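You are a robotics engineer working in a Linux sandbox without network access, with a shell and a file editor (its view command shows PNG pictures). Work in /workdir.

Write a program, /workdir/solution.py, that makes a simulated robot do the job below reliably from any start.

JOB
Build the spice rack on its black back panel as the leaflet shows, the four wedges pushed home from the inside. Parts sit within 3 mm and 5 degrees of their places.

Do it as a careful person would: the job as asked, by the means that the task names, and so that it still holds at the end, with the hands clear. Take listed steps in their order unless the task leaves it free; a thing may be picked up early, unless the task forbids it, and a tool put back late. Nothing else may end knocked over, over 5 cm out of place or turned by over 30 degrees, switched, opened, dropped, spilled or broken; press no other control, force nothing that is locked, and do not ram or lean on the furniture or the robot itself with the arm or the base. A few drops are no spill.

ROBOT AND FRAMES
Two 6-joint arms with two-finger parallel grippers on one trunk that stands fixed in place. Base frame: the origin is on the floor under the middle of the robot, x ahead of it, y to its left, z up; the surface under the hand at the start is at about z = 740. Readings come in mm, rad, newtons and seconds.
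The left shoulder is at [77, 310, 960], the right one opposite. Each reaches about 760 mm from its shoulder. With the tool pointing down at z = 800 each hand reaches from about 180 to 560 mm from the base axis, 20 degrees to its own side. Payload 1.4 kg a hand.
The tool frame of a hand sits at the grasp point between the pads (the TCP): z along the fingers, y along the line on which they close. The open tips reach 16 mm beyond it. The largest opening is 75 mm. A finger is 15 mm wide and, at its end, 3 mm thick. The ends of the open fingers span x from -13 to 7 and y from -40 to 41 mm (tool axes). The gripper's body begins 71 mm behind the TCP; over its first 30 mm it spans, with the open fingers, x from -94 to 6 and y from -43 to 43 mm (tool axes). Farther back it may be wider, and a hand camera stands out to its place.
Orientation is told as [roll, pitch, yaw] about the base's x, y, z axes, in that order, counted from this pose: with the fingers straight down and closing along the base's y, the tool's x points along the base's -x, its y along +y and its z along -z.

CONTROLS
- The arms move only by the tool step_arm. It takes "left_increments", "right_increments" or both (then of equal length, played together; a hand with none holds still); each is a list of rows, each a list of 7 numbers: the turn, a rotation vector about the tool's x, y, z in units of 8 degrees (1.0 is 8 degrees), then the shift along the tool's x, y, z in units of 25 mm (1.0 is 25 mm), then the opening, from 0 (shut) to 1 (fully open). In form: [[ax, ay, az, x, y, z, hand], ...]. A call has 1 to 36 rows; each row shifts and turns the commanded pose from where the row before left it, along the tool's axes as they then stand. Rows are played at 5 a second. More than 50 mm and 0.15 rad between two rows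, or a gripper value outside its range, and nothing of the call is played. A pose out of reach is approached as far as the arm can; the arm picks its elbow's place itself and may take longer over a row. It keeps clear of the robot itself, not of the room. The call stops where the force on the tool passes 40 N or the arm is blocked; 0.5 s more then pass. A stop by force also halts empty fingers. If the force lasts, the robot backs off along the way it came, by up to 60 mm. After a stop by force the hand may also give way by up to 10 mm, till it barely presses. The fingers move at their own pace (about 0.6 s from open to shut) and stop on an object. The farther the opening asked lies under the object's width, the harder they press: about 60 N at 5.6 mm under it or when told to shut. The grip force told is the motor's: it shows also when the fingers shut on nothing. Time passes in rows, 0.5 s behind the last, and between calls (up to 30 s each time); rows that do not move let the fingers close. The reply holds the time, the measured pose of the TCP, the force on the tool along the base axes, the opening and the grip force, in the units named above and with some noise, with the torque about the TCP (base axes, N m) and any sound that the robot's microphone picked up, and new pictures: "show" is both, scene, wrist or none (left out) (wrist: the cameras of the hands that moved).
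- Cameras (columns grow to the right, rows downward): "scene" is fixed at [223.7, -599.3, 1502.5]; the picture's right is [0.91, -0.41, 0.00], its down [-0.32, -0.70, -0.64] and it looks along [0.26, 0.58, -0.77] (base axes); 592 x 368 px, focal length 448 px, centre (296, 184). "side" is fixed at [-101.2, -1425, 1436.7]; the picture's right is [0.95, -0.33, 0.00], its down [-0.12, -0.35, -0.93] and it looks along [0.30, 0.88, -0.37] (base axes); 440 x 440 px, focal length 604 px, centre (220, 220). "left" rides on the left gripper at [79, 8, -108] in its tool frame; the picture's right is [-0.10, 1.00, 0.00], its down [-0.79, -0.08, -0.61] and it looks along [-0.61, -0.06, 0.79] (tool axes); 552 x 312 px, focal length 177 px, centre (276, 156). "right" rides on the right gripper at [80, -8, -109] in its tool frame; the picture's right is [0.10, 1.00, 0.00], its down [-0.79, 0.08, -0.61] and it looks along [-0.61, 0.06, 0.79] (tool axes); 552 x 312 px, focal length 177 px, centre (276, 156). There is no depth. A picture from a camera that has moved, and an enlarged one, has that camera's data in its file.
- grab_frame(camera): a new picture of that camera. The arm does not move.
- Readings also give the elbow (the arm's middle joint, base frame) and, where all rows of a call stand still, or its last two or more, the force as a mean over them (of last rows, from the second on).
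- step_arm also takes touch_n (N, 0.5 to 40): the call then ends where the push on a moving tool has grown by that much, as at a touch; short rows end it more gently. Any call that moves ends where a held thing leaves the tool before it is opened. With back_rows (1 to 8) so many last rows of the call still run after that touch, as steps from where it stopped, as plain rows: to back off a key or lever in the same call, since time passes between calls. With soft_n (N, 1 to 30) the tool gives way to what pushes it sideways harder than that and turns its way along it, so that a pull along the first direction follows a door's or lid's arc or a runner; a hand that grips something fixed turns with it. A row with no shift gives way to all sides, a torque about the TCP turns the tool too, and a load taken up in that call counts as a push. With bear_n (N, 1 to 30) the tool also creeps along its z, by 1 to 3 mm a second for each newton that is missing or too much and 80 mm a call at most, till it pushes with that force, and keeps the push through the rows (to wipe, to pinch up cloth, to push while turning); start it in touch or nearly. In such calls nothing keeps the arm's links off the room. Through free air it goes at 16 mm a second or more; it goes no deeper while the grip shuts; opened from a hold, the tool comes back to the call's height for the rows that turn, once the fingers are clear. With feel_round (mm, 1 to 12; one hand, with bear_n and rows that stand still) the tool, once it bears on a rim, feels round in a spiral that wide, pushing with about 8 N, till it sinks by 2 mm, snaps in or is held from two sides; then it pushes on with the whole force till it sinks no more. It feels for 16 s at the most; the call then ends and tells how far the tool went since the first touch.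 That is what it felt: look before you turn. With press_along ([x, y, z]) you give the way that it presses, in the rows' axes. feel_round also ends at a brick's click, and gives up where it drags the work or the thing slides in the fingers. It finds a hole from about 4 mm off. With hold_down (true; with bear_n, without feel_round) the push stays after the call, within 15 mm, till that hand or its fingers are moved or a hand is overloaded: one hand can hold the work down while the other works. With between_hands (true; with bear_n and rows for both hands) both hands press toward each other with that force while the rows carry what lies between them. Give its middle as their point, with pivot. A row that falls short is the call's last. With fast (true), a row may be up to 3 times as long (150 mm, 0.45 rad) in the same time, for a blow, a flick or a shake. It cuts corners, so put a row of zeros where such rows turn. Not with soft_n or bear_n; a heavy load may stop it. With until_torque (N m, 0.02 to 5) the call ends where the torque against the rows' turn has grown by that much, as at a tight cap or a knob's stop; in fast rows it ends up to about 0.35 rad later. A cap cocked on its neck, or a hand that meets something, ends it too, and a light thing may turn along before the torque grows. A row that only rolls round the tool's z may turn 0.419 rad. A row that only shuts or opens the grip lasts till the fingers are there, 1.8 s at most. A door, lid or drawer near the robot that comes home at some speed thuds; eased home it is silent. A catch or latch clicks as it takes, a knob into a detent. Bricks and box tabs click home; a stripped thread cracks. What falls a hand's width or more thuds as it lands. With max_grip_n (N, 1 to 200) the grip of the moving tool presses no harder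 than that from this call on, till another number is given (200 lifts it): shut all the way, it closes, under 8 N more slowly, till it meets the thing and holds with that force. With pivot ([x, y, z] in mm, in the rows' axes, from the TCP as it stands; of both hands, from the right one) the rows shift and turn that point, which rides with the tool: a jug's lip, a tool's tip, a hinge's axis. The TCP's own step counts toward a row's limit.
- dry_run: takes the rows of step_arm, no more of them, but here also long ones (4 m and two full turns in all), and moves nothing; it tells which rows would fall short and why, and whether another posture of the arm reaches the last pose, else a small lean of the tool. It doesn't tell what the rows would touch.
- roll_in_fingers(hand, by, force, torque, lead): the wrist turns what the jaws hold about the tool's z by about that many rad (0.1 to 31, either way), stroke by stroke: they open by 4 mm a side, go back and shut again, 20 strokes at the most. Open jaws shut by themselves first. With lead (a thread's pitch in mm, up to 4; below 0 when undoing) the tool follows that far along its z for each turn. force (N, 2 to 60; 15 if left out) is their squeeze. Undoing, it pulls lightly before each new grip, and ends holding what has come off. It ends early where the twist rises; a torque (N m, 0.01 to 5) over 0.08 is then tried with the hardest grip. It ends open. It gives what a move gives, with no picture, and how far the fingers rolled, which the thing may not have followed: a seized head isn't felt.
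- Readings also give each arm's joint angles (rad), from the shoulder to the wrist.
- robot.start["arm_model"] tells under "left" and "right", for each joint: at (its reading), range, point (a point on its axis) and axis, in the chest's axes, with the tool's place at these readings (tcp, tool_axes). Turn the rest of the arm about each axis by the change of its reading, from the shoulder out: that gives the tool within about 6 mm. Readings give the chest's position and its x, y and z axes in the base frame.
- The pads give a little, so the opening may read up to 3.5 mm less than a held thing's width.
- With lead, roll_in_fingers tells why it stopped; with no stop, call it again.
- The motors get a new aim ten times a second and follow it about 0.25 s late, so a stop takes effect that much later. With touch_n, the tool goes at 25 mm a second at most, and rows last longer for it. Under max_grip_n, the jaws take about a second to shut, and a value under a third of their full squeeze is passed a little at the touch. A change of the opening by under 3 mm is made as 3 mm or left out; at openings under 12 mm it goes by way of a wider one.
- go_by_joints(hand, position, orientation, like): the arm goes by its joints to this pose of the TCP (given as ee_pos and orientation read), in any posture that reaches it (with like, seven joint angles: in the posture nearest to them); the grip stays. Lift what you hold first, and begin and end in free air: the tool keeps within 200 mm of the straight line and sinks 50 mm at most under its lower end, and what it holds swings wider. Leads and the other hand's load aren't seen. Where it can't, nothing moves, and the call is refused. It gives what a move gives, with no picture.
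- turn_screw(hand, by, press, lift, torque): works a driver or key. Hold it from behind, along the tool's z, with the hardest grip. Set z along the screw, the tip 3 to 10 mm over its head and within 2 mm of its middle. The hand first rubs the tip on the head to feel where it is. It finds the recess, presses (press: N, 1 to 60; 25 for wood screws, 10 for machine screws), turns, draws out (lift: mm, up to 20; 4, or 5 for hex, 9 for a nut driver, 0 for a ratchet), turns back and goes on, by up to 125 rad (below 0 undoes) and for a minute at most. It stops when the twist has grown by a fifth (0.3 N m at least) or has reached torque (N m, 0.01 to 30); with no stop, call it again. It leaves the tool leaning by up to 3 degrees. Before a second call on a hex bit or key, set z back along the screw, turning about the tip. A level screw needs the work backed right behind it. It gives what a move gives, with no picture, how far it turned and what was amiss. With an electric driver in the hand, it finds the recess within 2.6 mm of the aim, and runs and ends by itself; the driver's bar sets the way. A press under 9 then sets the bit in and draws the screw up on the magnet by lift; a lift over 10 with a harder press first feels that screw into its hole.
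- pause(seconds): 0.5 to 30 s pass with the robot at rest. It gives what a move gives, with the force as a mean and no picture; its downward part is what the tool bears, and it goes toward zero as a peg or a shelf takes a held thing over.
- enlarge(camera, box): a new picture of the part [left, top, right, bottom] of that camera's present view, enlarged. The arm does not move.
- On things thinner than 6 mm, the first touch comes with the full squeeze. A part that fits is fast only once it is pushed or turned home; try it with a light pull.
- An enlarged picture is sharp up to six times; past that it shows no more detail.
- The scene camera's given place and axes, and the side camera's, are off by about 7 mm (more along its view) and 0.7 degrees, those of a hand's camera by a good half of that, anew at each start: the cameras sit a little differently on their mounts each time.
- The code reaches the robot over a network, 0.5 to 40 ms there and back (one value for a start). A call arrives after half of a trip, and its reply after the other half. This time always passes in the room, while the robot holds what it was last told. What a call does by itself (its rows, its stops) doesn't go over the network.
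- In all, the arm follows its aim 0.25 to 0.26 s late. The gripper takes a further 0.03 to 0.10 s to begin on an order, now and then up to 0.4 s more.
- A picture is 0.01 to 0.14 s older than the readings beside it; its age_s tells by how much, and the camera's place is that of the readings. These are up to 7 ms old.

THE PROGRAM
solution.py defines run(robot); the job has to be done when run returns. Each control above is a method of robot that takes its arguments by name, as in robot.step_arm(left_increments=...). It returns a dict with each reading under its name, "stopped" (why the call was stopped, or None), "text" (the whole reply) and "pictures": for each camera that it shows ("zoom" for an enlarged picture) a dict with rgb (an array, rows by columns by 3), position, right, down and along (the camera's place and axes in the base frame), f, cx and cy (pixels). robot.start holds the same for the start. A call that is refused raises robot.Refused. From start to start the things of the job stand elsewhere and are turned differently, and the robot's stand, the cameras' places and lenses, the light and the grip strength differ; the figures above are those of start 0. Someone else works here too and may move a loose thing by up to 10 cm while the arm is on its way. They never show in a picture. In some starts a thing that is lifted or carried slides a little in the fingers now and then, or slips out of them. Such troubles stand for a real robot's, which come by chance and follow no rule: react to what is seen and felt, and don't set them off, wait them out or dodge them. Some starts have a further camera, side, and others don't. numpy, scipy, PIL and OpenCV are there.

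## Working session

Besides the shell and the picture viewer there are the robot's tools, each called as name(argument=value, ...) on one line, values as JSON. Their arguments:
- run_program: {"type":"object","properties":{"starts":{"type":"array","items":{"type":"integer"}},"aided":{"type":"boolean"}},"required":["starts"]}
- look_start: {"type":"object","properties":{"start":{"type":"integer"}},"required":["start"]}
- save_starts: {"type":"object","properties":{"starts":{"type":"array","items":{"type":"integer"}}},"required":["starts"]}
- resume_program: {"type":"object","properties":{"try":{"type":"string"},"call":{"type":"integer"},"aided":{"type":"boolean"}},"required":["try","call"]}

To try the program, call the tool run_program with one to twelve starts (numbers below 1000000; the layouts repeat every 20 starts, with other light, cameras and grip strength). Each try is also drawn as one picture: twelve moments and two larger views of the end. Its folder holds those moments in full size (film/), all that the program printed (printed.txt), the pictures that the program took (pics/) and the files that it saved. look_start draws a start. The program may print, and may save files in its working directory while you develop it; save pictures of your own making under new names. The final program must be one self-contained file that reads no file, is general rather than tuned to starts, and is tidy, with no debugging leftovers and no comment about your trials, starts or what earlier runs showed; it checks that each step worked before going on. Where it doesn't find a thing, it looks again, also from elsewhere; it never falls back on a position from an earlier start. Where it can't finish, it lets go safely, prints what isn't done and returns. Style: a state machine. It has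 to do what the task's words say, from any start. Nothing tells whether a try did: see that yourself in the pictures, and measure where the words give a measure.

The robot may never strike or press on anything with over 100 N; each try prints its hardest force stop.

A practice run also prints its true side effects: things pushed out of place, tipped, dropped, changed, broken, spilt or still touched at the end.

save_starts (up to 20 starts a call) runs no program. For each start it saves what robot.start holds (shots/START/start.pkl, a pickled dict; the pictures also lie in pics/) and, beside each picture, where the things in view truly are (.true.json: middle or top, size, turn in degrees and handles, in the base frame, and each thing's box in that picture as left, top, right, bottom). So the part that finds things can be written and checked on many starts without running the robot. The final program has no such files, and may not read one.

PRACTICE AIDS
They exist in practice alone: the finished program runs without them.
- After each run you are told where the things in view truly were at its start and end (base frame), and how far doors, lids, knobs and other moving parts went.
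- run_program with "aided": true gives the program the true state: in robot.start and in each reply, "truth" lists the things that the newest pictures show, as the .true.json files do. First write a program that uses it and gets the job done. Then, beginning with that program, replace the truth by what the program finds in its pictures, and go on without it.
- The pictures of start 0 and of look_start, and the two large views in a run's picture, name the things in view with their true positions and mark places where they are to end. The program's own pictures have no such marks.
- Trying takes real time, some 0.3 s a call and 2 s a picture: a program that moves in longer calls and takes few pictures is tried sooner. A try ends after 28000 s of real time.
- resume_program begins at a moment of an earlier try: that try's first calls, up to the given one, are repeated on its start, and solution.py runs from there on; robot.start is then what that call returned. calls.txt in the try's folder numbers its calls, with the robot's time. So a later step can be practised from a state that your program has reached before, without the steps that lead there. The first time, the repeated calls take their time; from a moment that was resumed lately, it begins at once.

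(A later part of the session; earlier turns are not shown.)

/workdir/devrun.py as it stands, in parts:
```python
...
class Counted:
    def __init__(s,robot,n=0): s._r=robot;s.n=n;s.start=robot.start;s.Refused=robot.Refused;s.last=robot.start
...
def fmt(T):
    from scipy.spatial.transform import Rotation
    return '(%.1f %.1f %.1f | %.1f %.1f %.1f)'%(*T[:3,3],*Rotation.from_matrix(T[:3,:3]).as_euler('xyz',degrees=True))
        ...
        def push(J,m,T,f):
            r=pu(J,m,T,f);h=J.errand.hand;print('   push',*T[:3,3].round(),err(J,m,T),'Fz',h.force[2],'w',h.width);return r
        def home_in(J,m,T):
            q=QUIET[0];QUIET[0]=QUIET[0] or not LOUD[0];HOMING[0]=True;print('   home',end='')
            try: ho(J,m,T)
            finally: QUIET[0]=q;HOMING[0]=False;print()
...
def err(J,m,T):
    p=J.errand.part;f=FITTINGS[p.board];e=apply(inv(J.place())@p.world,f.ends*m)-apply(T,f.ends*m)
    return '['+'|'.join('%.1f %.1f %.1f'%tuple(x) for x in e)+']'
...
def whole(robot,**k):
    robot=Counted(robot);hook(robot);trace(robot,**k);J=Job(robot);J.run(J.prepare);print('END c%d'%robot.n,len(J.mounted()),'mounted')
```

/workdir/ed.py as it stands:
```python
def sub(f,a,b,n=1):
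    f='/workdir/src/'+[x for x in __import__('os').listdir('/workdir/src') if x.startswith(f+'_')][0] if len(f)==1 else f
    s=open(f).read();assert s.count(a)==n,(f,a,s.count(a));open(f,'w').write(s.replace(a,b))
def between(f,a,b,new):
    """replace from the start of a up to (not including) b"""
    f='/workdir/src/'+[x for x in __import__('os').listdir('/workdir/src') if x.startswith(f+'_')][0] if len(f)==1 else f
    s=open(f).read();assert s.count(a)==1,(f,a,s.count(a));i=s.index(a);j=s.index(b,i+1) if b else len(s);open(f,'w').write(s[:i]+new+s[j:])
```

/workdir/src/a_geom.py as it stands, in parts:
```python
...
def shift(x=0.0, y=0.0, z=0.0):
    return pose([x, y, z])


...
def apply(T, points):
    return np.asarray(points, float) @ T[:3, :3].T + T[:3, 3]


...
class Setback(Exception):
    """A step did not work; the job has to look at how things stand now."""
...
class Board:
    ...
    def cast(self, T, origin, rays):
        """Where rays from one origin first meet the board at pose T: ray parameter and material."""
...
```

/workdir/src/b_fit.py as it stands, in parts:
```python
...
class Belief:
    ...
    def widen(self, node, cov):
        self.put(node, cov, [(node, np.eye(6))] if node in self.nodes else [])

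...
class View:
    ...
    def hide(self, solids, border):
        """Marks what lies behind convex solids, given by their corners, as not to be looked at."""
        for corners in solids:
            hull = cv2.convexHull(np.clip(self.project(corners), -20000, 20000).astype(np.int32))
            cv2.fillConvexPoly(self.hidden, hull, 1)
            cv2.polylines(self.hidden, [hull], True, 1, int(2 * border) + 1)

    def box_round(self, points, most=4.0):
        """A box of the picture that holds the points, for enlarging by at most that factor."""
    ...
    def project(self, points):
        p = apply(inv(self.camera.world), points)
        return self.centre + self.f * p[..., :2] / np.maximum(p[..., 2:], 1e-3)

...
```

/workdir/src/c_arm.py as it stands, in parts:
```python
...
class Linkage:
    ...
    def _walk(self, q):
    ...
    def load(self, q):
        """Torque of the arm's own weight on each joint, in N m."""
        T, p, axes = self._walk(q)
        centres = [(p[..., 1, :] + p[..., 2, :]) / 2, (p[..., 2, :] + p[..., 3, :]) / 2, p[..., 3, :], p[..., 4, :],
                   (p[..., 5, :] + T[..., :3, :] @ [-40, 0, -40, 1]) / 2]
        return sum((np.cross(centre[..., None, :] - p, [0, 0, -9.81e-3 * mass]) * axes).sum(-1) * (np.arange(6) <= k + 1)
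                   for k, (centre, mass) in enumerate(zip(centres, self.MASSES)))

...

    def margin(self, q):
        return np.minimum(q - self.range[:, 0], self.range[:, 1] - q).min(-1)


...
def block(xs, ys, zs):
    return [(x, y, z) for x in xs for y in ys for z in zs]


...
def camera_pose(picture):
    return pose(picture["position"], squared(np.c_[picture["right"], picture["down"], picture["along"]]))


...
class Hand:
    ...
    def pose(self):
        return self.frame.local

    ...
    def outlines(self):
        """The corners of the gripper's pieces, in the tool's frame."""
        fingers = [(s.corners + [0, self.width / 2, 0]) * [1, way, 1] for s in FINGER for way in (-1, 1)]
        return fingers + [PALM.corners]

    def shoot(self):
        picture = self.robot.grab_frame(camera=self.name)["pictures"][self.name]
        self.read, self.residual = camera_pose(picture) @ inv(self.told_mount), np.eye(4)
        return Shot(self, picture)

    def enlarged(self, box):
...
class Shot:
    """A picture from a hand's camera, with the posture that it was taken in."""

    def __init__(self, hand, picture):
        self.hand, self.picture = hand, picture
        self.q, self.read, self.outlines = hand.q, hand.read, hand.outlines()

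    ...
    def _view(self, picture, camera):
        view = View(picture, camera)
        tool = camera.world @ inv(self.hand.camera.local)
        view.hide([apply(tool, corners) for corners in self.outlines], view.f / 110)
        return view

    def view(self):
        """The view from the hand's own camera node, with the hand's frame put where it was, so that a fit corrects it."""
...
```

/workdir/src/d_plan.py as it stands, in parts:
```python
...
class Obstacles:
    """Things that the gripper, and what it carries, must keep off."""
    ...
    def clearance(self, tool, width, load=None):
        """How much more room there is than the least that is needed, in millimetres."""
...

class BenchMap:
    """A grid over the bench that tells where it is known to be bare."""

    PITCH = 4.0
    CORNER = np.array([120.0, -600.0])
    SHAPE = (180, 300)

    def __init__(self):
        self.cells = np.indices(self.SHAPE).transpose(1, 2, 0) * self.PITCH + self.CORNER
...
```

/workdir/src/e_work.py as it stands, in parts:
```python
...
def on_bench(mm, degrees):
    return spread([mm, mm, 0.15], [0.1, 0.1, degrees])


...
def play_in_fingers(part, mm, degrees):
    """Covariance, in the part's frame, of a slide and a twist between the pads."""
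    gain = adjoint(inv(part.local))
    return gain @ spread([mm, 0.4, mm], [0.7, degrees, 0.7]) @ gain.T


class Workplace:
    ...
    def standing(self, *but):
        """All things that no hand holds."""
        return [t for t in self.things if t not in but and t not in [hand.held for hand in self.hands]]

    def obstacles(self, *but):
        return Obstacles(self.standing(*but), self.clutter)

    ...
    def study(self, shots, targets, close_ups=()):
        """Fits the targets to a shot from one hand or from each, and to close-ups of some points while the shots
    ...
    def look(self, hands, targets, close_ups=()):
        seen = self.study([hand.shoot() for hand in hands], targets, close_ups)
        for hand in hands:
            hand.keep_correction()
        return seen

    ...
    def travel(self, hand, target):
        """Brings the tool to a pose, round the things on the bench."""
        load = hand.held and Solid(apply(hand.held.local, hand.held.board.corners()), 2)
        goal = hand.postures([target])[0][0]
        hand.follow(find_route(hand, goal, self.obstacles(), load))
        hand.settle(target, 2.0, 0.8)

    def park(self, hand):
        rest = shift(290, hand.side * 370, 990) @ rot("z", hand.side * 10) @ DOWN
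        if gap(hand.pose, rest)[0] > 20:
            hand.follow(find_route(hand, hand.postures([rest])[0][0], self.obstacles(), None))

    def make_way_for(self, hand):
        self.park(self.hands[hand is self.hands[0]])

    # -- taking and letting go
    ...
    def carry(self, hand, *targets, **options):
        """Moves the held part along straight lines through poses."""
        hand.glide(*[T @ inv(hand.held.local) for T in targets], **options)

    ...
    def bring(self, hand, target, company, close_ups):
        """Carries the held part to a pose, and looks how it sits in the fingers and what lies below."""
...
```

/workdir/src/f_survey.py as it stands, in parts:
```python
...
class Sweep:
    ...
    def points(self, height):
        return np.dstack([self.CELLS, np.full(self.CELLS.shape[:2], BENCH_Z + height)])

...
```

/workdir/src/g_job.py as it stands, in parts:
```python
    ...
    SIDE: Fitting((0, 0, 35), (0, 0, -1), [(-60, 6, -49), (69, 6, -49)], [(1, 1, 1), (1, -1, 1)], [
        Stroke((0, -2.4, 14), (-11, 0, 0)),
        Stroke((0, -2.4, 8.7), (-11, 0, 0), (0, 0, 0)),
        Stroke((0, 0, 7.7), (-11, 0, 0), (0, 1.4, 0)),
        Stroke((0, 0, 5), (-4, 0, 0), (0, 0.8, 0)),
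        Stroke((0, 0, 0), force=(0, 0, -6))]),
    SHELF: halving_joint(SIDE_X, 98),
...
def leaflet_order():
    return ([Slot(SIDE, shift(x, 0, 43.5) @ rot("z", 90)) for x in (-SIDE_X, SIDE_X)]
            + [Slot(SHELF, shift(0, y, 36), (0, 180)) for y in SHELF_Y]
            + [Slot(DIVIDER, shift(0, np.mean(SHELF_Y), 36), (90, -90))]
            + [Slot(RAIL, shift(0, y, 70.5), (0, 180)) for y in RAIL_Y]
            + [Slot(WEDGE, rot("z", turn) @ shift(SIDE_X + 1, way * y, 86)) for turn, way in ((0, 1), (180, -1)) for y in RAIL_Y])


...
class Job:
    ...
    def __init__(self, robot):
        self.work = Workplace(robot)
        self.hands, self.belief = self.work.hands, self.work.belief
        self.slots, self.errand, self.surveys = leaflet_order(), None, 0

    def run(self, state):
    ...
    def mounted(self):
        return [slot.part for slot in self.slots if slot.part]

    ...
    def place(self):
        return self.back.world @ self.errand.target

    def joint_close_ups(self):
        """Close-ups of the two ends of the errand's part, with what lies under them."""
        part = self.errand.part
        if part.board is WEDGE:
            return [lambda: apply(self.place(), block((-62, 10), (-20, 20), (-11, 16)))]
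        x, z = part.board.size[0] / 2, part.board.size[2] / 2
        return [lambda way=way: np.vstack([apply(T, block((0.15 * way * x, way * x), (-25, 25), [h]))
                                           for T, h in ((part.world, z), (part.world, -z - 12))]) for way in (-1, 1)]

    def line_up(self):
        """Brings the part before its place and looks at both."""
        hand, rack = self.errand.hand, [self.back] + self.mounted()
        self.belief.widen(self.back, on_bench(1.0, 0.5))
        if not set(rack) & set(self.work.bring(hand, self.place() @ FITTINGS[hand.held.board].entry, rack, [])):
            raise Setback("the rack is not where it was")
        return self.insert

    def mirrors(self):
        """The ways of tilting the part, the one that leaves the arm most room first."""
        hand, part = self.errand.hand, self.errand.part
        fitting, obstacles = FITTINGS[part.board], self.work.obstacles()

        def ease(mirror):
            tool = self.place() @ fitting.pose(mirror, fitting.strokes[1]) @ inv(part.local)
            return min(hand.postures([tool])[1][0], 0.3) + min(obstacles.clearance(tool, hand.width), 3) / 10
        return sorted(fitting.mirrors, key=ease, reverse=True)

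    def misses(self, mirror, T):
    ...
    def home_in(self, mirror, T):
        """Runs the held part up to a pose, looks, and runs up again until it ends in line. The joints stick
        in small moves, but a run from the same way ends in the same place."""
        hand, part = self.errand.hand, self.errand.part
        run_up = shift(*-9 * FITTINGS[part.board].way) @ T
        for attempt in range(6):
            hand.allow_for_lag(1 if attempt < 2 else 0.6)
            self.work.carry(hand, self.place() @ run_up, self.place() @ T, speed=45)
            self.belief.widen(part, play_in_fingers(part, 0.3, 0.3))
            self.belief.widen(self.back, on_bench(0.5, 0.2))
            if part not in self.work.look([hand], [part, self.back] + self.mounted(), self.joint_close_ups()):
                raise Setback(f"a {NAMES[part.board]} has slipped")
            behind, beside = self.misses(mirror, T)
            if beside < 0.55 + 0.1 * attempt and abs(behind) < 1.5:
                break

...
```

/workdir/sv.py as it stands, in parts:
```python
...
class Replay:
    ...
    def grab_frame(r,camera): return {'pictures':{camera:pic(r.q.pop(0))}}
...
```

run_program(starts=[10,3])

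```text
start 10: the program ran to its end; ended at 200 s after 242 calls; force stops 0; side effects: spice side is still touched; picture: runs/028_start10/film.png
truly, at the start (base frame, mm): spice rack back middle [382.0, -19.0, 746.0], turned -89.0 degrees; birch side panel middle [400.0, 210.0, 795.0], turned 0.0 degrees; white shelf strip middle [400.0, -215.0, 776.0], turned 0.0 degrees; oak guard rail middle [226.0, 82.0, 744.0], turned -95.0 degrees; walnut wedge middle [501.0, 310.0, 751.0], turned -164.0 degrees; walnut wedge middle [210.0, 279.0, 751.0], turned 101.0 degrees; birch side panel middle [400.0, 155.0, 795.0], turned 0.0 degrees; white shelf strip middle [400.0, -270.0, 776.0], turned 0.0 degrees; oak guard rail middle [218.0, -194.0, 744.0], turned -96.0 degrees; walnut wedge middle [317.0, -353.0, 751.0], turned 88.0 degrees; walnut wedge middle [519.0, -359.0, 751.0], turned -128.0 degrees; black divider middle [400.0, 265.0, 776.0], turned 0.0 degrees; leaflet middle [643.0, 41.0, 873.0], turned -92.0 degrees; green plug middle [282.0, -521.0, 747.0], turned 0.0 degrees; white rocker switch middle [340.0, 510.0, 760.0], turned -90.0 degrees; green plug middle [327.0, -521.0, 747.0], turned 0.0 degrees
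truly, at the end (base frame, mm): spice rack back middle [382.0, -18.0, 746.0], turned -89.0 degrees; birch side panel middle [381.0, 82.0, 790.0], turned 1.0 degrees; white shelf strip middle [400.0, -215.0, 776.0], turned 0.0 degrees; oak guard rail middle [226.0, 82.0, 744.0], turned -95.0 degrees; walnut wedge middle [501.0, 310.0, 751.0], turned -164.0 degrees; walnut wedge middle [210.0, 279.0, 751.0], turned 101.0 degrees; birch side panel middle [384.0, -116.0, 800.0], turned 1.0 degrees; white shelf strip middle [400.0, -270.0, 776.0], turned 0.0 degrees; oak guard rail middle [218.0, -194.0, 744.0], turned -96.0 degrees; walnut wedge middle [317.0, -353.0, 751.0], turned 88.0 degrees; walnut wedge middle [519.0, -359.0, 751.0], turned -128.0 degrees; black divider middle [400.0, 265.0, 776.0], turned 0.0 degrees; green plug middle [282.0, -521.0, 747.0], turned 0.0 degrees; green plug middle [327.0, -521.0, 747.0], turned 0.0 degrees; blue plug middle [242.0, -521.0, 747.0], turned 0.0 degrees; blue plug middle [197.0, -521.0, 747.0], turned 0.0 degrees
 2.2 3.2] [0.4 0.5 -0.1|0.4 0.4 0.3]
   push 2.0 7.0 9.0 [-0.4 0.5 1.8|-0.4 0.3 2.0] Fz 6.6 w 11.5
   push 2.0 9.0 8.0 [0.5 -0.3 2.5|0.5 0.1 2.8] Fz 8.2 w 11.5
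   push 2.0 3.0 5.0 [-0.5 -1.3 5.0|-0.5 -2.1 4.6] Fz 13.0 w 11.5
-- (0, 2) [1. 1. 1.]
   home [0.6 0.6 2.6|0.5 2.4 4.0] [0.1 0.8 -0.3|0.1 0.6 -0.4] [-0.1 1.0 0.6|-0.1 0.7 0.5] [-0.1 0.8 -0.4|-0.1 0.6 -0.1]
   push 0.0 9.0 9.0 [-1.1 0.1 -0.3|-1.1 -0.3 -0.0] Fz 0.9 w 11.5
   push 0.0 11.0 8.0 [-0.1 -0.2 -0.8|-0.1 -0.1 -0.7] Fz 0.6 w 11.5
   push 0.0 5.0 5.0 [-0.7 -0.9 -0.2|-0.7 -1.1 -0.1] Fz 0.4 w 11.5
-- (0, -2) [1. 1. 1.]
   home [1.0 -0.7 2.6|1.0 -0.1 3.7] [-0.1 -0.3 0.7|-0.1 -0.4 0.6]
   push 0.0 5.0 9.0 [-0.7 0.6 1.3|-0.7 0.6 1.0] Fz 3.1 w 11.5
   push 0.0 7.0 8.0 [-0.2 0.1 1.8|-0.2 -0.1 1.3] Fz 3.9 w 11.5
   push 0.0 1.0 5.0 [-1.7 -0.7 4.7|-1.7 -1.9 3.7] Fz 12.3 w 11.5
   home [1.1 1.0 1.7|1.1 1.8 3.0] [0.0 0.5 0.4|0.0 0.6 0.6]
   push 0.0 7.0 9.0 [-0.2 0.6 0.4|-0.2 0.7 0.7] Fz 2.6 w 11.5
   push 0.0 9.0 8.0 [-0.5 -0.5 0.9|-0.5 0.2 0.9] Fz 3.3 w 11.5
   push 0.0 3.0 5.0 [-1.0 0.2 -0.6|-1.0 -0.6 -0.6] Fz 0.4 w 11.5
   push 0.0 0.0 0.0 [-2.5 -0.6 -0.4|-2.5 -1.7 -1.0] Fz 8.8 w 11.5
release c182
  look4 c188  back 0.90/315 side 1.00/342 | moved back 1.7/0.2
off by [ 0.   0.2  0.5  0.2  0.1 -0. ]
choose c188 1s -> pick_up left side u-20 turn0 tilt16 cost 1.6 from (400.8 155.2 794.6 | -0.1 -0.1 -0.1) SLOT (100.0 0.0 43.5 | 0.0 0.0 90.0)
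pick_up c188
  look5 c191  side 0.89/117 | moved 
  look6 c195  side 0.95/123 | moved 
line_up c200
  look7 c203  side 1.00/36 back 0.81/43 side 1.00/28 | moved f 1.0/0.1 back 0.8/0.2
insert c203
-- (0, 0) [1. 1. 1.]
   home [2.5 1.5 0.4|2.5 2.5 1.0] [0.5 0.4 0.5|0.5 1.0 0.4] [0.6 0.3 0.4|0.6 0.7 -0.2]
   push 0.0 7.0 9.0 [-0.6 -0.1 1.8|-0.6 0.2 1.5] Fz 4.6 w 11.5
   push 0.0 9.0 8.0 [0.9 -0.4 2.0|0.9 -0.6 2.6] Fz 5.3 w 11.5
   push 0.0 3.0 5.0 [0.2 -0.5 4.5|0.2 -1.9 4.6] Fz 6.6 w 11.5
-- (0, 0) [1. 1. 1.]
   home [-1.0 2.0 0.4|-1.0 2.8 0.8] [0.4 -0.6 0.3|0.4 -0.2 -0.0]
   push 0.0 7.0 9.0 [0.2 -1.0 1.8|0.2 -0.7 1.6] Fz 4.3 w 11.5
   push 0.0 9.0 8.0 [1.0 -2.2 1.9|1.0 -1.6 2.6] Fz 6.8 w 11.5
   push 0.0 3.0 5.0 [-0.0 -2.6 4.5|-0.0 -3.6 4.6] Fz 7.5 w 11.5
   home [1.8 1.6 1.6|1.8 2.3 2.1] [0.1 0.4 0.6|0.1 0.4 0.3]
   push 0.0 7.0 9.0 [-1.9 0.5 1.4|-1.9 -0.0 1.0] Fz 1.3 w 11.5
   push 0.0 9.0 8.0 [-1.3 -0.2 1.5|-1.3 -0.4 1.2] Fz 2.8 w 11.5
   push 0.0 3.0 5.0 [-2.7 -1.0 4.9|-2.7 -1.4 3.3] Fz 5.9 w 11.5
Setback: a side panel does not go in
recover c242
END c242 1 mounted

start 3: the program ran to its end; ended at 175 s after 207 calls; force stops 0; side effects: spice side is still touched; picture: runs/028_start3/film.png
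truly, at the start (base frame, mm): spice rack back middle [462.0, -14.0, 746.0], turned -91.0 degrees; birch side panel middle [450.0, 210.0, 795.0], turned 0.0 degrees; white shelf strip middle [450.0, -215.0, 776.0], turned 0.0 degrees; oak guard rail middle [278.0, 142.0, 744.0], turned -87.0 degrees; walnut wedge middle [289.0, 347.0, 751.0], turned 77.0 degrees; walnut wedge middle [591.0, 291.0, 751.0], turned -119.0 degrees; birch side panel middle [450.0, 155.0, 795.0], turned 0.0 degrees; white shelf strip middle [450.0, -270.0, 776.0], turned 0.0 degrees; oak guard rail middle [275.0, -205.0, 744.0], turned -84.0 degrees; walnut wedge middle [581.0, -181.0, 751.0], turned -6.0 degrees; walnut wedge middle [452.0, -393.0, 751.0], turned -31.0 degrees; black divider middle [450.0, 265.0, 776.0], turned 0.0 degrees; green rocker switch middle [310.0, 510.0, 760.0], turned -90.0 degrees; white rocker switch middle [390.0, 510.0, 760.0], turned -90.0 degrees; clear fuse cover middle [285.0, 630.0, 752.0], turned -90.0 degrees; yellow rocker switch middle [470.0, 510.0, 760.0], turned -90.0 degrees
truly, at the end (base frame, mm): spice rack back middle [418.0, -36.0, 746.0], turned -92.0 degrees; birch side panel middle [422.0, 67.0, 800.0], turned -2.0 degrees; white shelf strip middle [450.0, -215.0, 776.0], turned 0.0 degrees; oak guard rail middle [278.0, 142.0, 744.0], turned -87.0 degrees; walnut wedge middle [289.0, 347.0, 751.0], turned 77.0 degrees; walnut wedge middle [591.0, 291.0, 751.0], turned -119.0 degrees; birch side panel middle [450.0, 155.0, 795.0], turned 0.0 degrees; white shelf strip middle [450.0, -270.0, 776.0], turned 0.0 degrees; oak guard rail middle [275.0, -205.0, 744.0], turned -84.0 degrees; walnut wedge middle [581.0, -181.0, 751.0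], turned -6.0 degrees; walnut wedge middle [452.0, -393.0, 751.0], turned -31.0 degrees; black divider middle [450.0, 265.0, 776.0], turned 0.0 degrees; blue plug middle [292.0, -521.0, 747.0], turned 0.0 degrees; green plug middle [332.0, -521.0, 747.0], turned 0.0 degrees; blue plug middle [247.0, -521.0, 747.0], turned 0.0 degrees; green plug middle [377.0, -521.0, 747.0], turned 0.0 degrees
5.0 [-1.3 -1.2 4.6|-1.3 -1.7 3.7] Fz 9.2 w 11.5
-- (1, 0) [1. 1. 1.]
   home [0.8 -0.4 2.4|0.7 1.4 3.7] [0.5 -0.4 0.3|0.5 -0.5 0.3]
   push 1.0 7.0 9.0 [0.1 -0.5 2.1|0.1 -0.5 1.7] Fz 5.2 w 11.5
   push 1.0 9.0 8.0 [0.5 -1.1 2.4|0.5 -0.6 2.1] Fz 8.1 w 11.5
   push 1.0 3.0 5.0 [-0.8 -2.3 5.0|-0.8 -3.1 3.7] Fz 9.4 w 11.5
-- (-1, 0) [1. 1. 1.]
   home [1.4 0.8 2.0|1.4 2.3 3.3] [0.7 0.8 1.0|0.7 1.0 1.4] [0.3 1.0 0.6|0.3 1.2 0.9] [0.9 0.1 0.1|0.9 -0.0 0.1] [0.3 0.5 0.5|0.3 0.3 0.3]
   push -1.0 7.0 9.0 [-0.2 0.3 0.9|-0.2 0.1 0.6] Fz 3.3 w 11.5
   push -1.0 9.0 8.0 [0.3 -0.3 1.2|0.3 0.2 1.2] Fz 6.0 w 11.5
   push -1.0 3.0 5.0 [-0.5 -1.0 4.5|-0.5 -1.0 3.8] Fz 9.7 w 11.5
-- (0, 1.2) [1. 1. 1.]
   home [0.4 0.1 2.5|0.4 0.6 3.3] [-0.0 -0.2 -0.1|-0.0 -0.1 0.1]
   push 0.0 8.0 9.0 [-0.6 -0.1 0.9|-0.6 -0.1 0.8] Fz 3.2 w 11.5
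   push 0.0 11.0 8.0 [-0.4 0.4 0.2|-0.4 0.7 -0.4] Fz 2.3 w 11.5
   push 0.0 5.0 5.0 [-0.5 -0.8 0.2|-0.5 -0.7 0.0] Fz -0.4 w 11.5
-- (0, -1.2) [1. 1. 1.]
   home [0.4 1.0 2.7|0.4 1.4 3.5] [0.6 -0.5 0.6|0.6 -0.4 0.6]
   push 0.0 6.0 9.0 [-0.6 -0.5 1.3|-0.6 -0.4 0.5] Fz 1.9 w 11.5
   push 0.0 8.0 8.0 [-0.2 -1.1 1.4|-0.3 -0.5 0.6] Fz 3.0 w 11.5
   push 0.0 2.0 5.0 [-1.6 -0.8 4.2|-1.6 -1.3 3.4] Fz 9.5 w 11.5
-- (1.8, 0) [1. 1. 1.]
   home [1.5 1.3 2.6|1.5 2.4 3.3] [0.3 -0.0 -0.4|0.3 0.7 -0.6] [-0.9 0.2 0.1|-0.9 0.4 -0.5] [0.6 -0.2 1.1|0.6 -0.2 1.2]
   push 2.0 7.0 9.0 [-0.6 -0.1 1.9|-0.6 -0.3 1.6] Fz 7.0 w 11.5
   push 2.0 9.0 8.0 [0.1 -0.2 2.7|0.1 -0.2 2.7] Fz 7.2 w 11.5
   push 2.0 3.0 5.0 [-0.8 -1.7 5.1|-0.8 -3.2 4.7] Fz 8.2 w 11.5
-- (0, 2) [1. 1. 1.]
   home [1.0 1.1 1.8|1.0 2.0 2.6] [-0.3 -0.1 1.2|-0.3 0.4 0.6]
   push 0.0 9.0 9.0 [-0.8 0.2 0.5|-0.8 0.7 -0.3] Fz 0.1 w 11.5
   push 0.0 11.0 8.0 [-0.5 -0.0 -0.5|-0.5 0.2 -1.4] Fz 0.3 w 11.5
   push 0.0 5.0 5.0 [-1.3 -1.3 0.1|-1.3 -2.1 -0.1] Fz -0.3 w 11.5
-- (0, -2) [1. 1. 1.]
   home [2.0 0.3 2.6|2.0 1.8 3.2] [-1.0 -0.0 -0.9|-1.0 -0.4 -0.8] [-0.0 -0.4 0.7|-0.0 -0.7 0.8]
   push 0.0 5.0 9.0 [-0.3 0.0 1.1|-0.3 -0.1 0.9] Fz 1.8 w 11.5
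   push 0.0 7.0 8.0 [-0.4 -0.2 1.5|-0.4 0.1 1.5] Fz 3.3 w 11.5
   push 0.0 1.0 5.0 [-1.8 -0.2 4.4|-1.8 -0.9 4.0] Fz 7.2 w 11.5
   home [1.4 1.0 2.9|1.4 2.2 3.7] [-1.1 -0.4 -0.7|-1.1 -0.2 -1.0] [0.4 0.4 0.3|0.4 0.4 0.0]
   push 0.0 7.0 9.0 [-0.9 0.4 0.8|-0.9 0.6 0.1] Fz 3.0 w 11.5
   push 0.0 9.0 8.0 [-0.6 -0.5 1.5|-0.6 0.0 0.7] Fz 5.9 w 11.5
   push 0.0 3.0 5.0 [-2.0 -1.2 4.7|-2.0 -2.1 3.4] Fz 9.5 w 11.5
Setback: a side panel does not go in
recover c207
END c207 0 mounted
```

```bash
cd /workdir; python3 - <<'E'
import pickle,glob,numpy as np
np.set_printoptions(precision=2,suppress=True)
for d in sorted(glob.glob('shots/*'),key=lambda s:int(s.split('/')[1])):
    s=pickle.load(open(d+'/start.pkl','rb'));p=s['pictures']['scene'];print(d,np.round(p['position']),np.array(p['along']),round(p['f']),p['rgb'].shape[:2],'side' in s['pictures'])
E
grep -A4 -e '^--' runs/028_start10/printed.txt | head -32 | cut -c1-150
```

```text
shots/0 [ 224. -599. 1502.] [ 0.26  0.58 -0.77] 448 (368, 592) True
shots/1 [ 603.  387. 1646.] [-0.25 -0.46 -0.85] 355 (368, 592) True
shots/2 [ -73. -429. 1639.] [ 0.39  0.38 -0.84] 372 (368, 592) True
shots/3 [ 640.  820. 1877.] [-0.21 -0.56 -0.8 ] 506 (368, 592) True
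shots/4 [ 162.  543. 1647.] [ 0.29 -0.51 -0.81] 506 (368, 592) True
shots/5 [ 790. -542. 1605.] [-0.33  0.52 -0.79] 452 (368, 592) True
shots/6 [ 701. -678. 1454.] [-0.34  0.61 -0.71] 385 (368, 592) True
shots/7 [ 342.  665. 1590.] [ 0.15 -0.65 -0.75] 386 (368, 592) True
shots/8 [  68.  944. 1706.] [ 0.33 -0.66 -0.67] 506 (368, 592) True
shots/9 [ 322.  451. 1644.] [ 0.18 -0.49 -0.85] 327 (368, 592) True
shots/10 [ 586.  446. 1630.] [-0.26 -0.47 -0.84] 355 (368, 592) True
shots/11 [ 711.  640. 1887.] [-0.25 -0.55 -0.8 ] 506 (368, 592) True
shots/12 [ 623. 1023. 1534.] [-0.2  -0.79 -0.58] 506 (368, 592) True
shots/13 [   4. -650. 1930.] [ 0.28  0.49 -0.83] 506 (368, 592) True
shots/14 [  665. -1000.  1594.] [-0.21  0.76 -0.62] 506 (368, 592) True
shots/15 [  46. -999. 1719.] [ 0.23  0.72 -0.65] 506 (368, 592) True
shots/16 [  -12. -1315.  1877.] [ 0.23  0.76 -0.61] 506 (368, 592) True
shots/17 [ 559.  645. 1483.] [-0.19 -0.7  -0.69] 372 (368, 592) True
shots/18 [ 781.  670. 1369.] [-0.45 -0.69 -0.57] 432 (368, 592) True
shots/19 [ 166. -745. 1329.] [ 0.33  0.76 -0.56] 461 (368, 592) True
shots/21 [ 503.  550. 1628.] [-0.16 -0.6  -0.78] 424 (368, 592) True
shots/22 [ -43.  631. 1917.] [ 0.28 -0.52 -0.81] 506 (368, 592) True
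shots/24 [ 613.  801. 1474.] [-0.22 -0.71 -0.67] 487 (368, 592) True
shots/25 [ 638. -734. 1380.] [-0.23  0.75 -0.63] 422 (368, 592) True
shots/30 [ 148.  660. 1508.] [ 0.15 -0.71 -0.69] 401 (368, 592) True
shots/38 [ 733.  421. 1637.] [-0.32 -0.48 -0.82] 361 (368, 592) True
-- (0, 0) [1. 1. 1.]
   home [1.1 1.5 0.5|1.1 1.8 1.1] [0.7 -0.4 -0.7|0.7 -0.7 -0.5] [-0.6 0.1 -1.4|-0.6 -0.2 -1.4]
   push 0.0 7.0 9.0 [-0.6 0.0 -0.2|-0.6 -0.2 -0.3] Fz 3.1 w 11.5
   push 0.0 9.0 8.0 [-0.1 0.3 0.3|-0.1 -0.2 0.2] Fz 4.7 w 11.5
   push 0.0 3.0 5.0 [-0.8 -0.0 3.1|-0.9 -1.4 3.0] Fz 8.1 w 11.5
-- (1, 0) [1. 1. 1.]
   home [1.5 0.9 3.6|1.5 2.2 6.2] [-0.3 0.1 -0.2|-0.3 0.1 -0.5]
   push 1.0 7.0 9.0 [-0.8 0.2 0.9|-0.8 0.1 0.5] Fz 6.4 w 11.5
   push 1.0 9.0 8.0 [-0.5 1.4 -0.5|-0.5 1.1 -0.9] Fz 0.8 w 11.5
   push 1.0 3.0 5.0 [-1.1 0.5 -0.7|-1.1 -0.1 -1.1] Fz -0.4 w 11.5
-- (-1, 0) [1. 1. 1.]
   home [1.1 0.9 2.2|1.0 2.1 3.3] [0.2 -0.7 0.9|0.2 -0.3 0.8] [-0.5 0.0 -0.2|-0.5 -0.2 -0.1]
   push -1.0 7.0 9.0 [0.1 -0.4 0.7|0.1 -0.8 1.1] Fz 3.6 w 11.5
   push -1.0 9.0 8.0 [0.5 -1.2 0.8|0.4 -0.5 0.9] Fz 6.2 w 11.5
   push -1.0 3.0 5.0 [-0.9 -1.5 4.3|-0.9 -2.0 3.7] Fz 10.6 w 11.5
-- (0, 1.2) [1. 1. 1.]
   home [2.4 1.0 3.1|2.4 2.3 4.2] [-0.7 0.6 0.4|-0.7 0.7 -0.4] [-0.0 0.1 -0.1|-0.0 0.1 -1.0]
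   push 0.0 8.0 9.0 [-0.6 0.4 -0.3|-0.6 0.2 -1.3] Fz 0.6 w 11.5
   push 0.0 11.0 8.0 [-0.2 -0.0 -1.5|-0.2 -0.2 -1.4] Fz -0.7 w 11.5
   push 0.0 5.0 5.0 [-0.5 -0.4 -0.9|-0.5 -0.9 -0.7] Fz 0.8 w 11.5
-- (0, -1.2) [1. 1. 1.]
   home [0.6 0.5 2.2|0.6 2.2 2.7] [0.1 -0.1 0.0|0.1 0.1 0.4]
   push 0.0 6.0 9.0 [-1.0 -0.5 0.7|-1.0 -0.9 0.5] Fz 3.4 w 11.5
   push 0.0 8.0 8.0 [0.0 -0.5 1.3|0.0 -0.6 1.2] Fz 5.6 w 11.5
   push 0.0 2.0 5.0 [-1.1 -1.1 4.4|-1.1 -2.5 4.1] Fz 10.9 w 11.5
-- (1.8, 0) [1. 1. 1.]
   home [0.5 0.5 2.2|0.5 2.2 3.2] [0.4 0.5 -0.1|0.4 0.4 0.3]
   push 2.0 7.0 9.0 [-0.4 0.5 1.8|-0.4 0.3 2.0] Fz 6.6 w 11.5
   push 2.0 9.0 8.0 [0.5 -0.3 2.5|0.5 0.1 2.8] Fz 8.2 w 11.5
   push 2.0 3.0 5.0 [-0.5 -1.3 5.0|-0.5 -2.1 4.6] Fz 13.0 w 11.5
-- (0, 2) [1. 1. 1.]
   home [0.6 0.6 2.6|0.5 2.4 4.0] [0.1 0.8 -0.3|0.1 0.6 -0.4] [-0.1 1.0 0.6|-0.1 0.7 0.5] [-0.1 0.8 -0.4|-0.1 0.6 -0.1]
```

View /workdir/runs/028_start10/film.png

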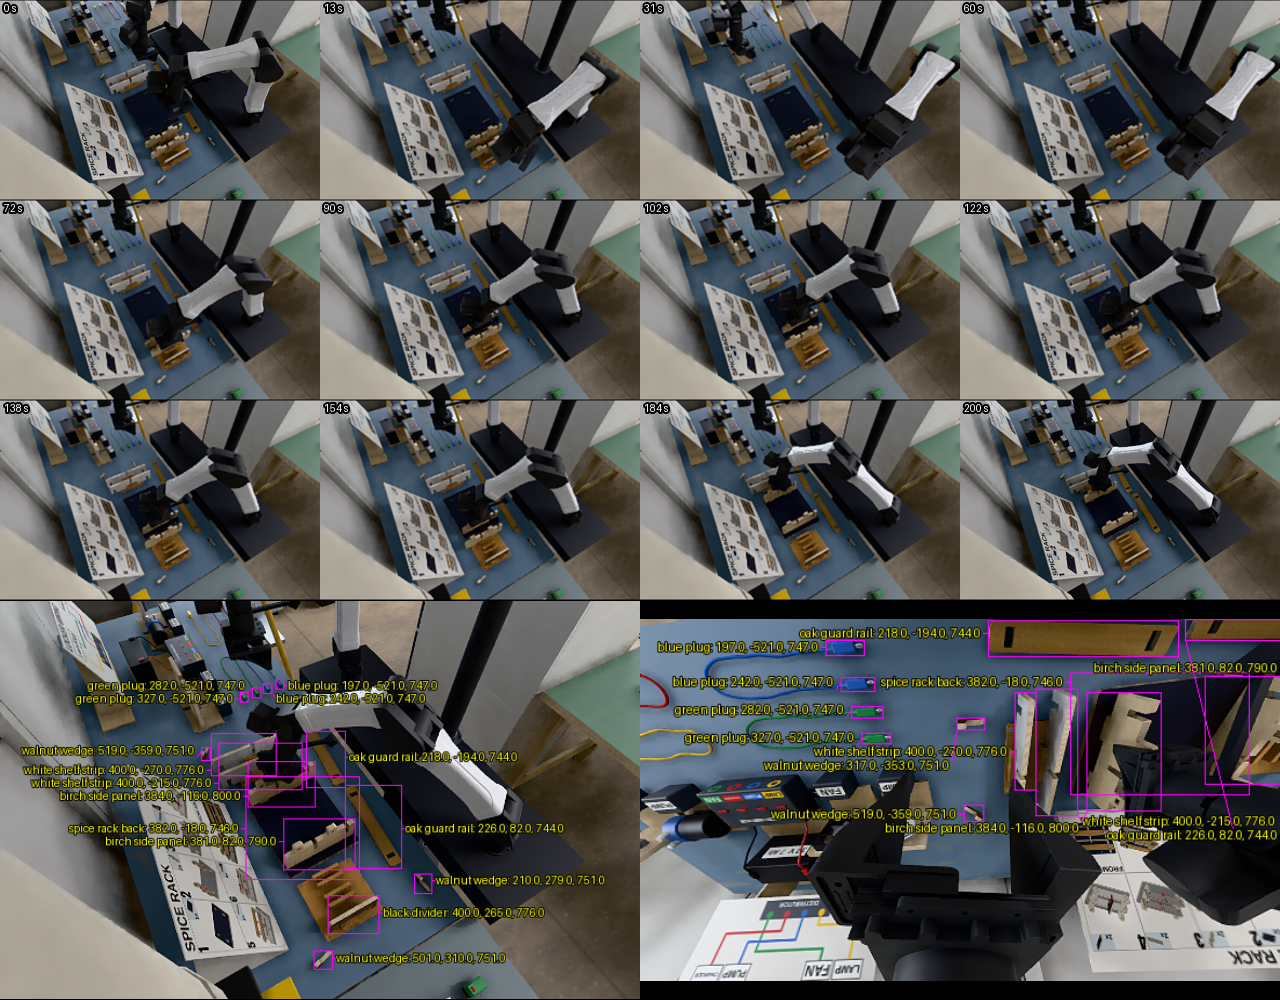

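```bash
cd /workdir
python3 - <<'E'
from ed import *
sub('c','''    def margin(self, q):
''','''    def spheres(self, q):
        """Centres and radii of spheres that enclose the forearm and the hand."""
        T, joints, _ = self._walk(q)
        forearm = joints[2] + np.linspace(0, 1, 5)[:, None] * (joints[3] - joints[2])
        hand = apply(T, [(-42, 0, -190), (-42, 0, -130), (-44, 0, -85), (-30, 0, -30), (87, 0, -121)])
        return np.vstack([forearm, hand]), np.array([60] * 5 + [75, 70, 70, 55, 28])

    def margin(self, q):
''')
sub('c','''    def shoot(self):
        picture = self.robot.grab_frame(camera=self.name)["pictures"][self.name]
        self.read, self.residual = camera_pose(picture) @ inv(self.told_mount), np.eye(4)
        return Shot(self, picture)
''','''    def shoot(self, *others):
        """Takes a picture, in which the other hands may be in the way."""
        picture = self.robot.grab_frame(camera=self.name)["pictures"][self.name]
        self.read, self.residual = camera_pose(picture) @ inv(self.told_mount), np.eye(4)
        screens = [apply(hand.pose, corners) for hand in others for corners in hand.outlines() + [CAMERA.corners, WRIST.corners]]
        return Shot(self, picture, screens)
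''')
sub('c','''    def __init__(self, hand, picture):
        self.hand, self.picture = hand, picture
''','''    def __init__(self, hand, picture, screens):
        self.hand, self.picture, self.screens = hand, picture, screens
''')
sub('c','''for corners in self.outlines], view.f / 110)''','''for corners in self.outlines] + self.screens, view.f / 110)''')
sub('b','''        for corners in solids:
            hull = cv2.convexHull(np.clip(self.project(corners), -20000, 20000).astype(np.int32))
''','''        for corners in solids:
            corners = corners[apply(inv(self.camera.world), corners)[:, 2] > 5]
            if len(corners) < 3:
                continue
            hull = cv2.convexHull(np.clip(self.project(corners), -20000, 20000).astype(np.int32))
''')
sub('e','''        seen = self.study([hand.shoot() for hand in hands], targets, close_ups)
''','''        shots = [hand.shoot(*[other for other in hands if other is not hand]) for hand in hands]
        seen = self.study(shots, targets, close_ups)
''')
sub('e','''    def make_way_for(self, hand):
        self.park(self.hands[hand is self.hands[0]])
''','''    def other(self, hand):
        return self.hands[hand is self.hands[0]]

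    def make_way_for(self, hand):
        self.park(self.other(hand))

    def watch(self, hand, tools, points, facing):
        """Brings the other hand to where its camera sees the points that this hand works on from the tool poses.
        Returns the hands that can look."""
        watcher = self.other(hand)
        T = viewpoint(watcher, hand, tools, points, facing, self.standing(), self.obstacles())
        if T is None:
            return [hand]
        watcher.opening = watcher.FULL_OPENING
        self.travel(watcher, T)
        return [hand, watcher]
''')
sub('d','''class BenchMap:''','''def viewpoint(watcher, worker, tools, points, facing, things, obstacles):
    """The best pose from which a hand sees the points along the facing direction while the other hand is at the
    tool poses, or None."""
    middle, mount = points.mean(0), watcher.camera.local
    poses = np.array([shift(*middle) @ rot("z", bearing) @ shift(-distance, 0, height) @ rot("z", heading) @ DOWN @ shift(*-mount[:3, 3])
                      for bearing in range(-160, 161, 16) for distance, height in ((150, 190), (190, 200), (240, 220), (300, 260))
                      for heading in (-60, -40, 0, 40, 60)])
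    eyes = (poses @ mount)[:, :3, 3]
    sights = points - eyes[:, None]
    lengths = np.linalg.norm(sights, axis=2)
    in_camera = sights @ (poses @ mount)[:, :3, :3]
    framed = (np.abs(in_camera[..., :2]) < in_camera[..., 2:] * [1.25, 0.6]).all(2)
    worth = framed * (0.35 + np.abs(sights @ facing) / lengths) * 250 / lengths
    postures, margins = watcher.postures(poses)
    busy = [worker.linkage.spheres(q) for q in worker.postures(tools)[0]]
    best = (0.0, None)
    for k in np.argsort(-worth.sum(1)):
        if worth[k].sum() <= best[0]:
            break
        centres, radii = watcher.linkage.spheres(postures[k])
        apart = min((np.linalg.norm(centres[:, None] - c, axis=2) - radii[:, None] - r).min() for c, r in busy)
        if margins[k] < 0.2 or apart < 35 or centres[5:, 0].min() < 150 or obstacles.clearance(poses[k], 75) < obstacles.ENOUGH:
            continue
        clear = (1 - cast(things, eyes[k], sights[k])[0]) * lengths[k] < 15
        for i, sight in enumerate(sights[k]):
            ray = Obstacles([], eyes[k] + np.linspace(0.2, 0.95, 30)[:, None] * sight)
            clear[i] &= ray.clearance(poses[k], 75) > 2 and ray.clearance(tools[0], worker.width) > 0
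        best = max(best, (worth[k] @ clear, poses[k]), key=lambda b: b[0])
    return best[1]


class BenchMap:''')
sub('g','''        hand, rack = self.errand.hand, [self.back] + self.mounted()
        self.belief.widen(self.back, on_bench(1.0, 0.5))
        if not set(rack) & set(self.work.bring(hand, self.place() @ FITTINGS[hand.held.board].entry, rack, [])):
            raise Setback("the rack is not where it was")
''','''        hand, part = self.errand.hand, self.errand.part
        fitting, rack = FITTINGS[part.board], [self.back] + self.mounted()
        self.belief.widen(self.back, on_bench(1.0, 0.5))
        if not set(rack) & set(self.work.bring(hand, self.place() @ fitting.entry, rack, [])):
            raise Setback("the rack is not where it was")
        poses = [self.place() @ fitting.pose(self.mirrors()[0], stroke) for stroke in fitting.strokes] + [part.world]
        self.eyes = self.work.watch(hand, np.array(poses) @ inv(part.local), apply(poses[0], fitting.ends), self.place()[:3, 1])
''')
sub('g','''            if part not in self.work.look([hand], [part, self.back] + self.mounted(), self.joint_close_ups()):
                raise Setback(f"a {NAMES[part.board]} has slipped")
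            behind''','''            if part not in self.work.look(self.eyes, [part, self.back] + self.mounted(), self.joint_close_ups()):
                raise Setback(f"a {NAMES[part.board]} has slipped")
            behind''')
sub('g','''        self.slots, self.errand, self.surveys = leaflet_order(), None, 0
''','''        self.slots, self.errand, self.eyes, self.surveys = leaflet_order(), None, [], 0
''')
sub('g','''        Stroke((0, -2.4, 14), (-11, 0, 0)),
        Stroke((0, -2.4, 8.7), (-11, 0, 0), (0, 0, 0)),
        Stroke((0, 0, 7.7), (-11, 0, 0), (0, 1.4, 0)),
        Stroke((0, 0, 5), (-4, 0, 0), (0, 0.8, 0)),
''','''        Stroke((0, -1.6, 14), (-11, 0, 0)),
        Stroke((0, -1.6, 9.6), (-11, 0, 0), (0, 0, 0)),
        Stroke((0, 0, 9), (-11, 0, 0), (0, 1.9, 0)),
        Stroke((0, 0, 5.5), (-5, 0, 0), (0, 1.5, 0)),
''')
between('g','''    def joint_close_ups(self):''','''    def line_up''','''    def joint_close_ups(self):
        """Close-ups of the ends of the part's leading edge, with what lies round them."""
        part = self.errand.part
        return [lambda end=end: apply(part.world, end + np.array(block((-32, 32), (-22, 22), (-12, 38))))
                for end in FITTINGS[part.board].ends]

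''')
E
cat > exp1.py <<'E'
import sys;sys.path.insert(0,'/workdir')
from devrun import *
def run(robot):
    ins=Job.insert
    def insert(J):
        W=J.work;h=J.errand.hand;part=J.errand.part;f=FITTINGS[part.board];m=J.mirrors()[0]
        print('eyes',len(J.eyes),fmt(J.eyes[-1].pose@DOWN))
        def cmp(T):
            e=J.eyes;J.eyes=[h];J.home_in(m,T);J.eyes=e
            J.belief.widen(part,play_in_fingers(part,.7,.7))
            W.look(e,[part,J.back]+J.mounted(),J.joint_close_ups());print('   two cameras:',err(J,m,T))
        if part.board is SIDE:
            cmp(f.pose(m,f.strokes[0]))
            for d in ([(0,0),(1,0),(-1,0),(0,1.2),(0,-1.2)] if not J.mounted() else []):
                print('--',d,m);D=shift(d[0],d[1]*m[1])
                J.home_in(m,D@f.pose(m,f.strokes[0]))
                for s in f.strokes[1:4]: J.push(m,D@f.pose(m,s),s.force)
                P=inv(J.place())@part.world
                W.carry(h,J.place()@shift(P[0,3],0,P[2,3]+1),J.place()@shift(z=22));J.belief.widen(J.back,on_bench(2,1))
            for _ in range(4):
                try: return ins(J)
                except Setback as s: print(s);W.carry(h,J.place()@shift(z=22));J.belief.widen(J.back,on_bench(2,1))
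            return None
        cmp(shift(z=63))
        J.home_in(m,shift(z=63));J.push(m,shift(z=54),np.zeros(3))
        for d in [(0,0),(0,0),(1,0),(-1,0),(0,1),(0,-1),(1.6,0),(-1.6,0),(0,1.6),(0,-1.6)]:
            print('--',d)
            J.home_in(m,shift(*d,33))
            J.push(m,shift(*d,24),np.zeros(3));W.carry(h,J.place()@shift(z=42))
        return None
    Job.insert=insert
    whole(robot,keep=False)
E
cp exp1.py solution.py
```

```text
(no output)
```

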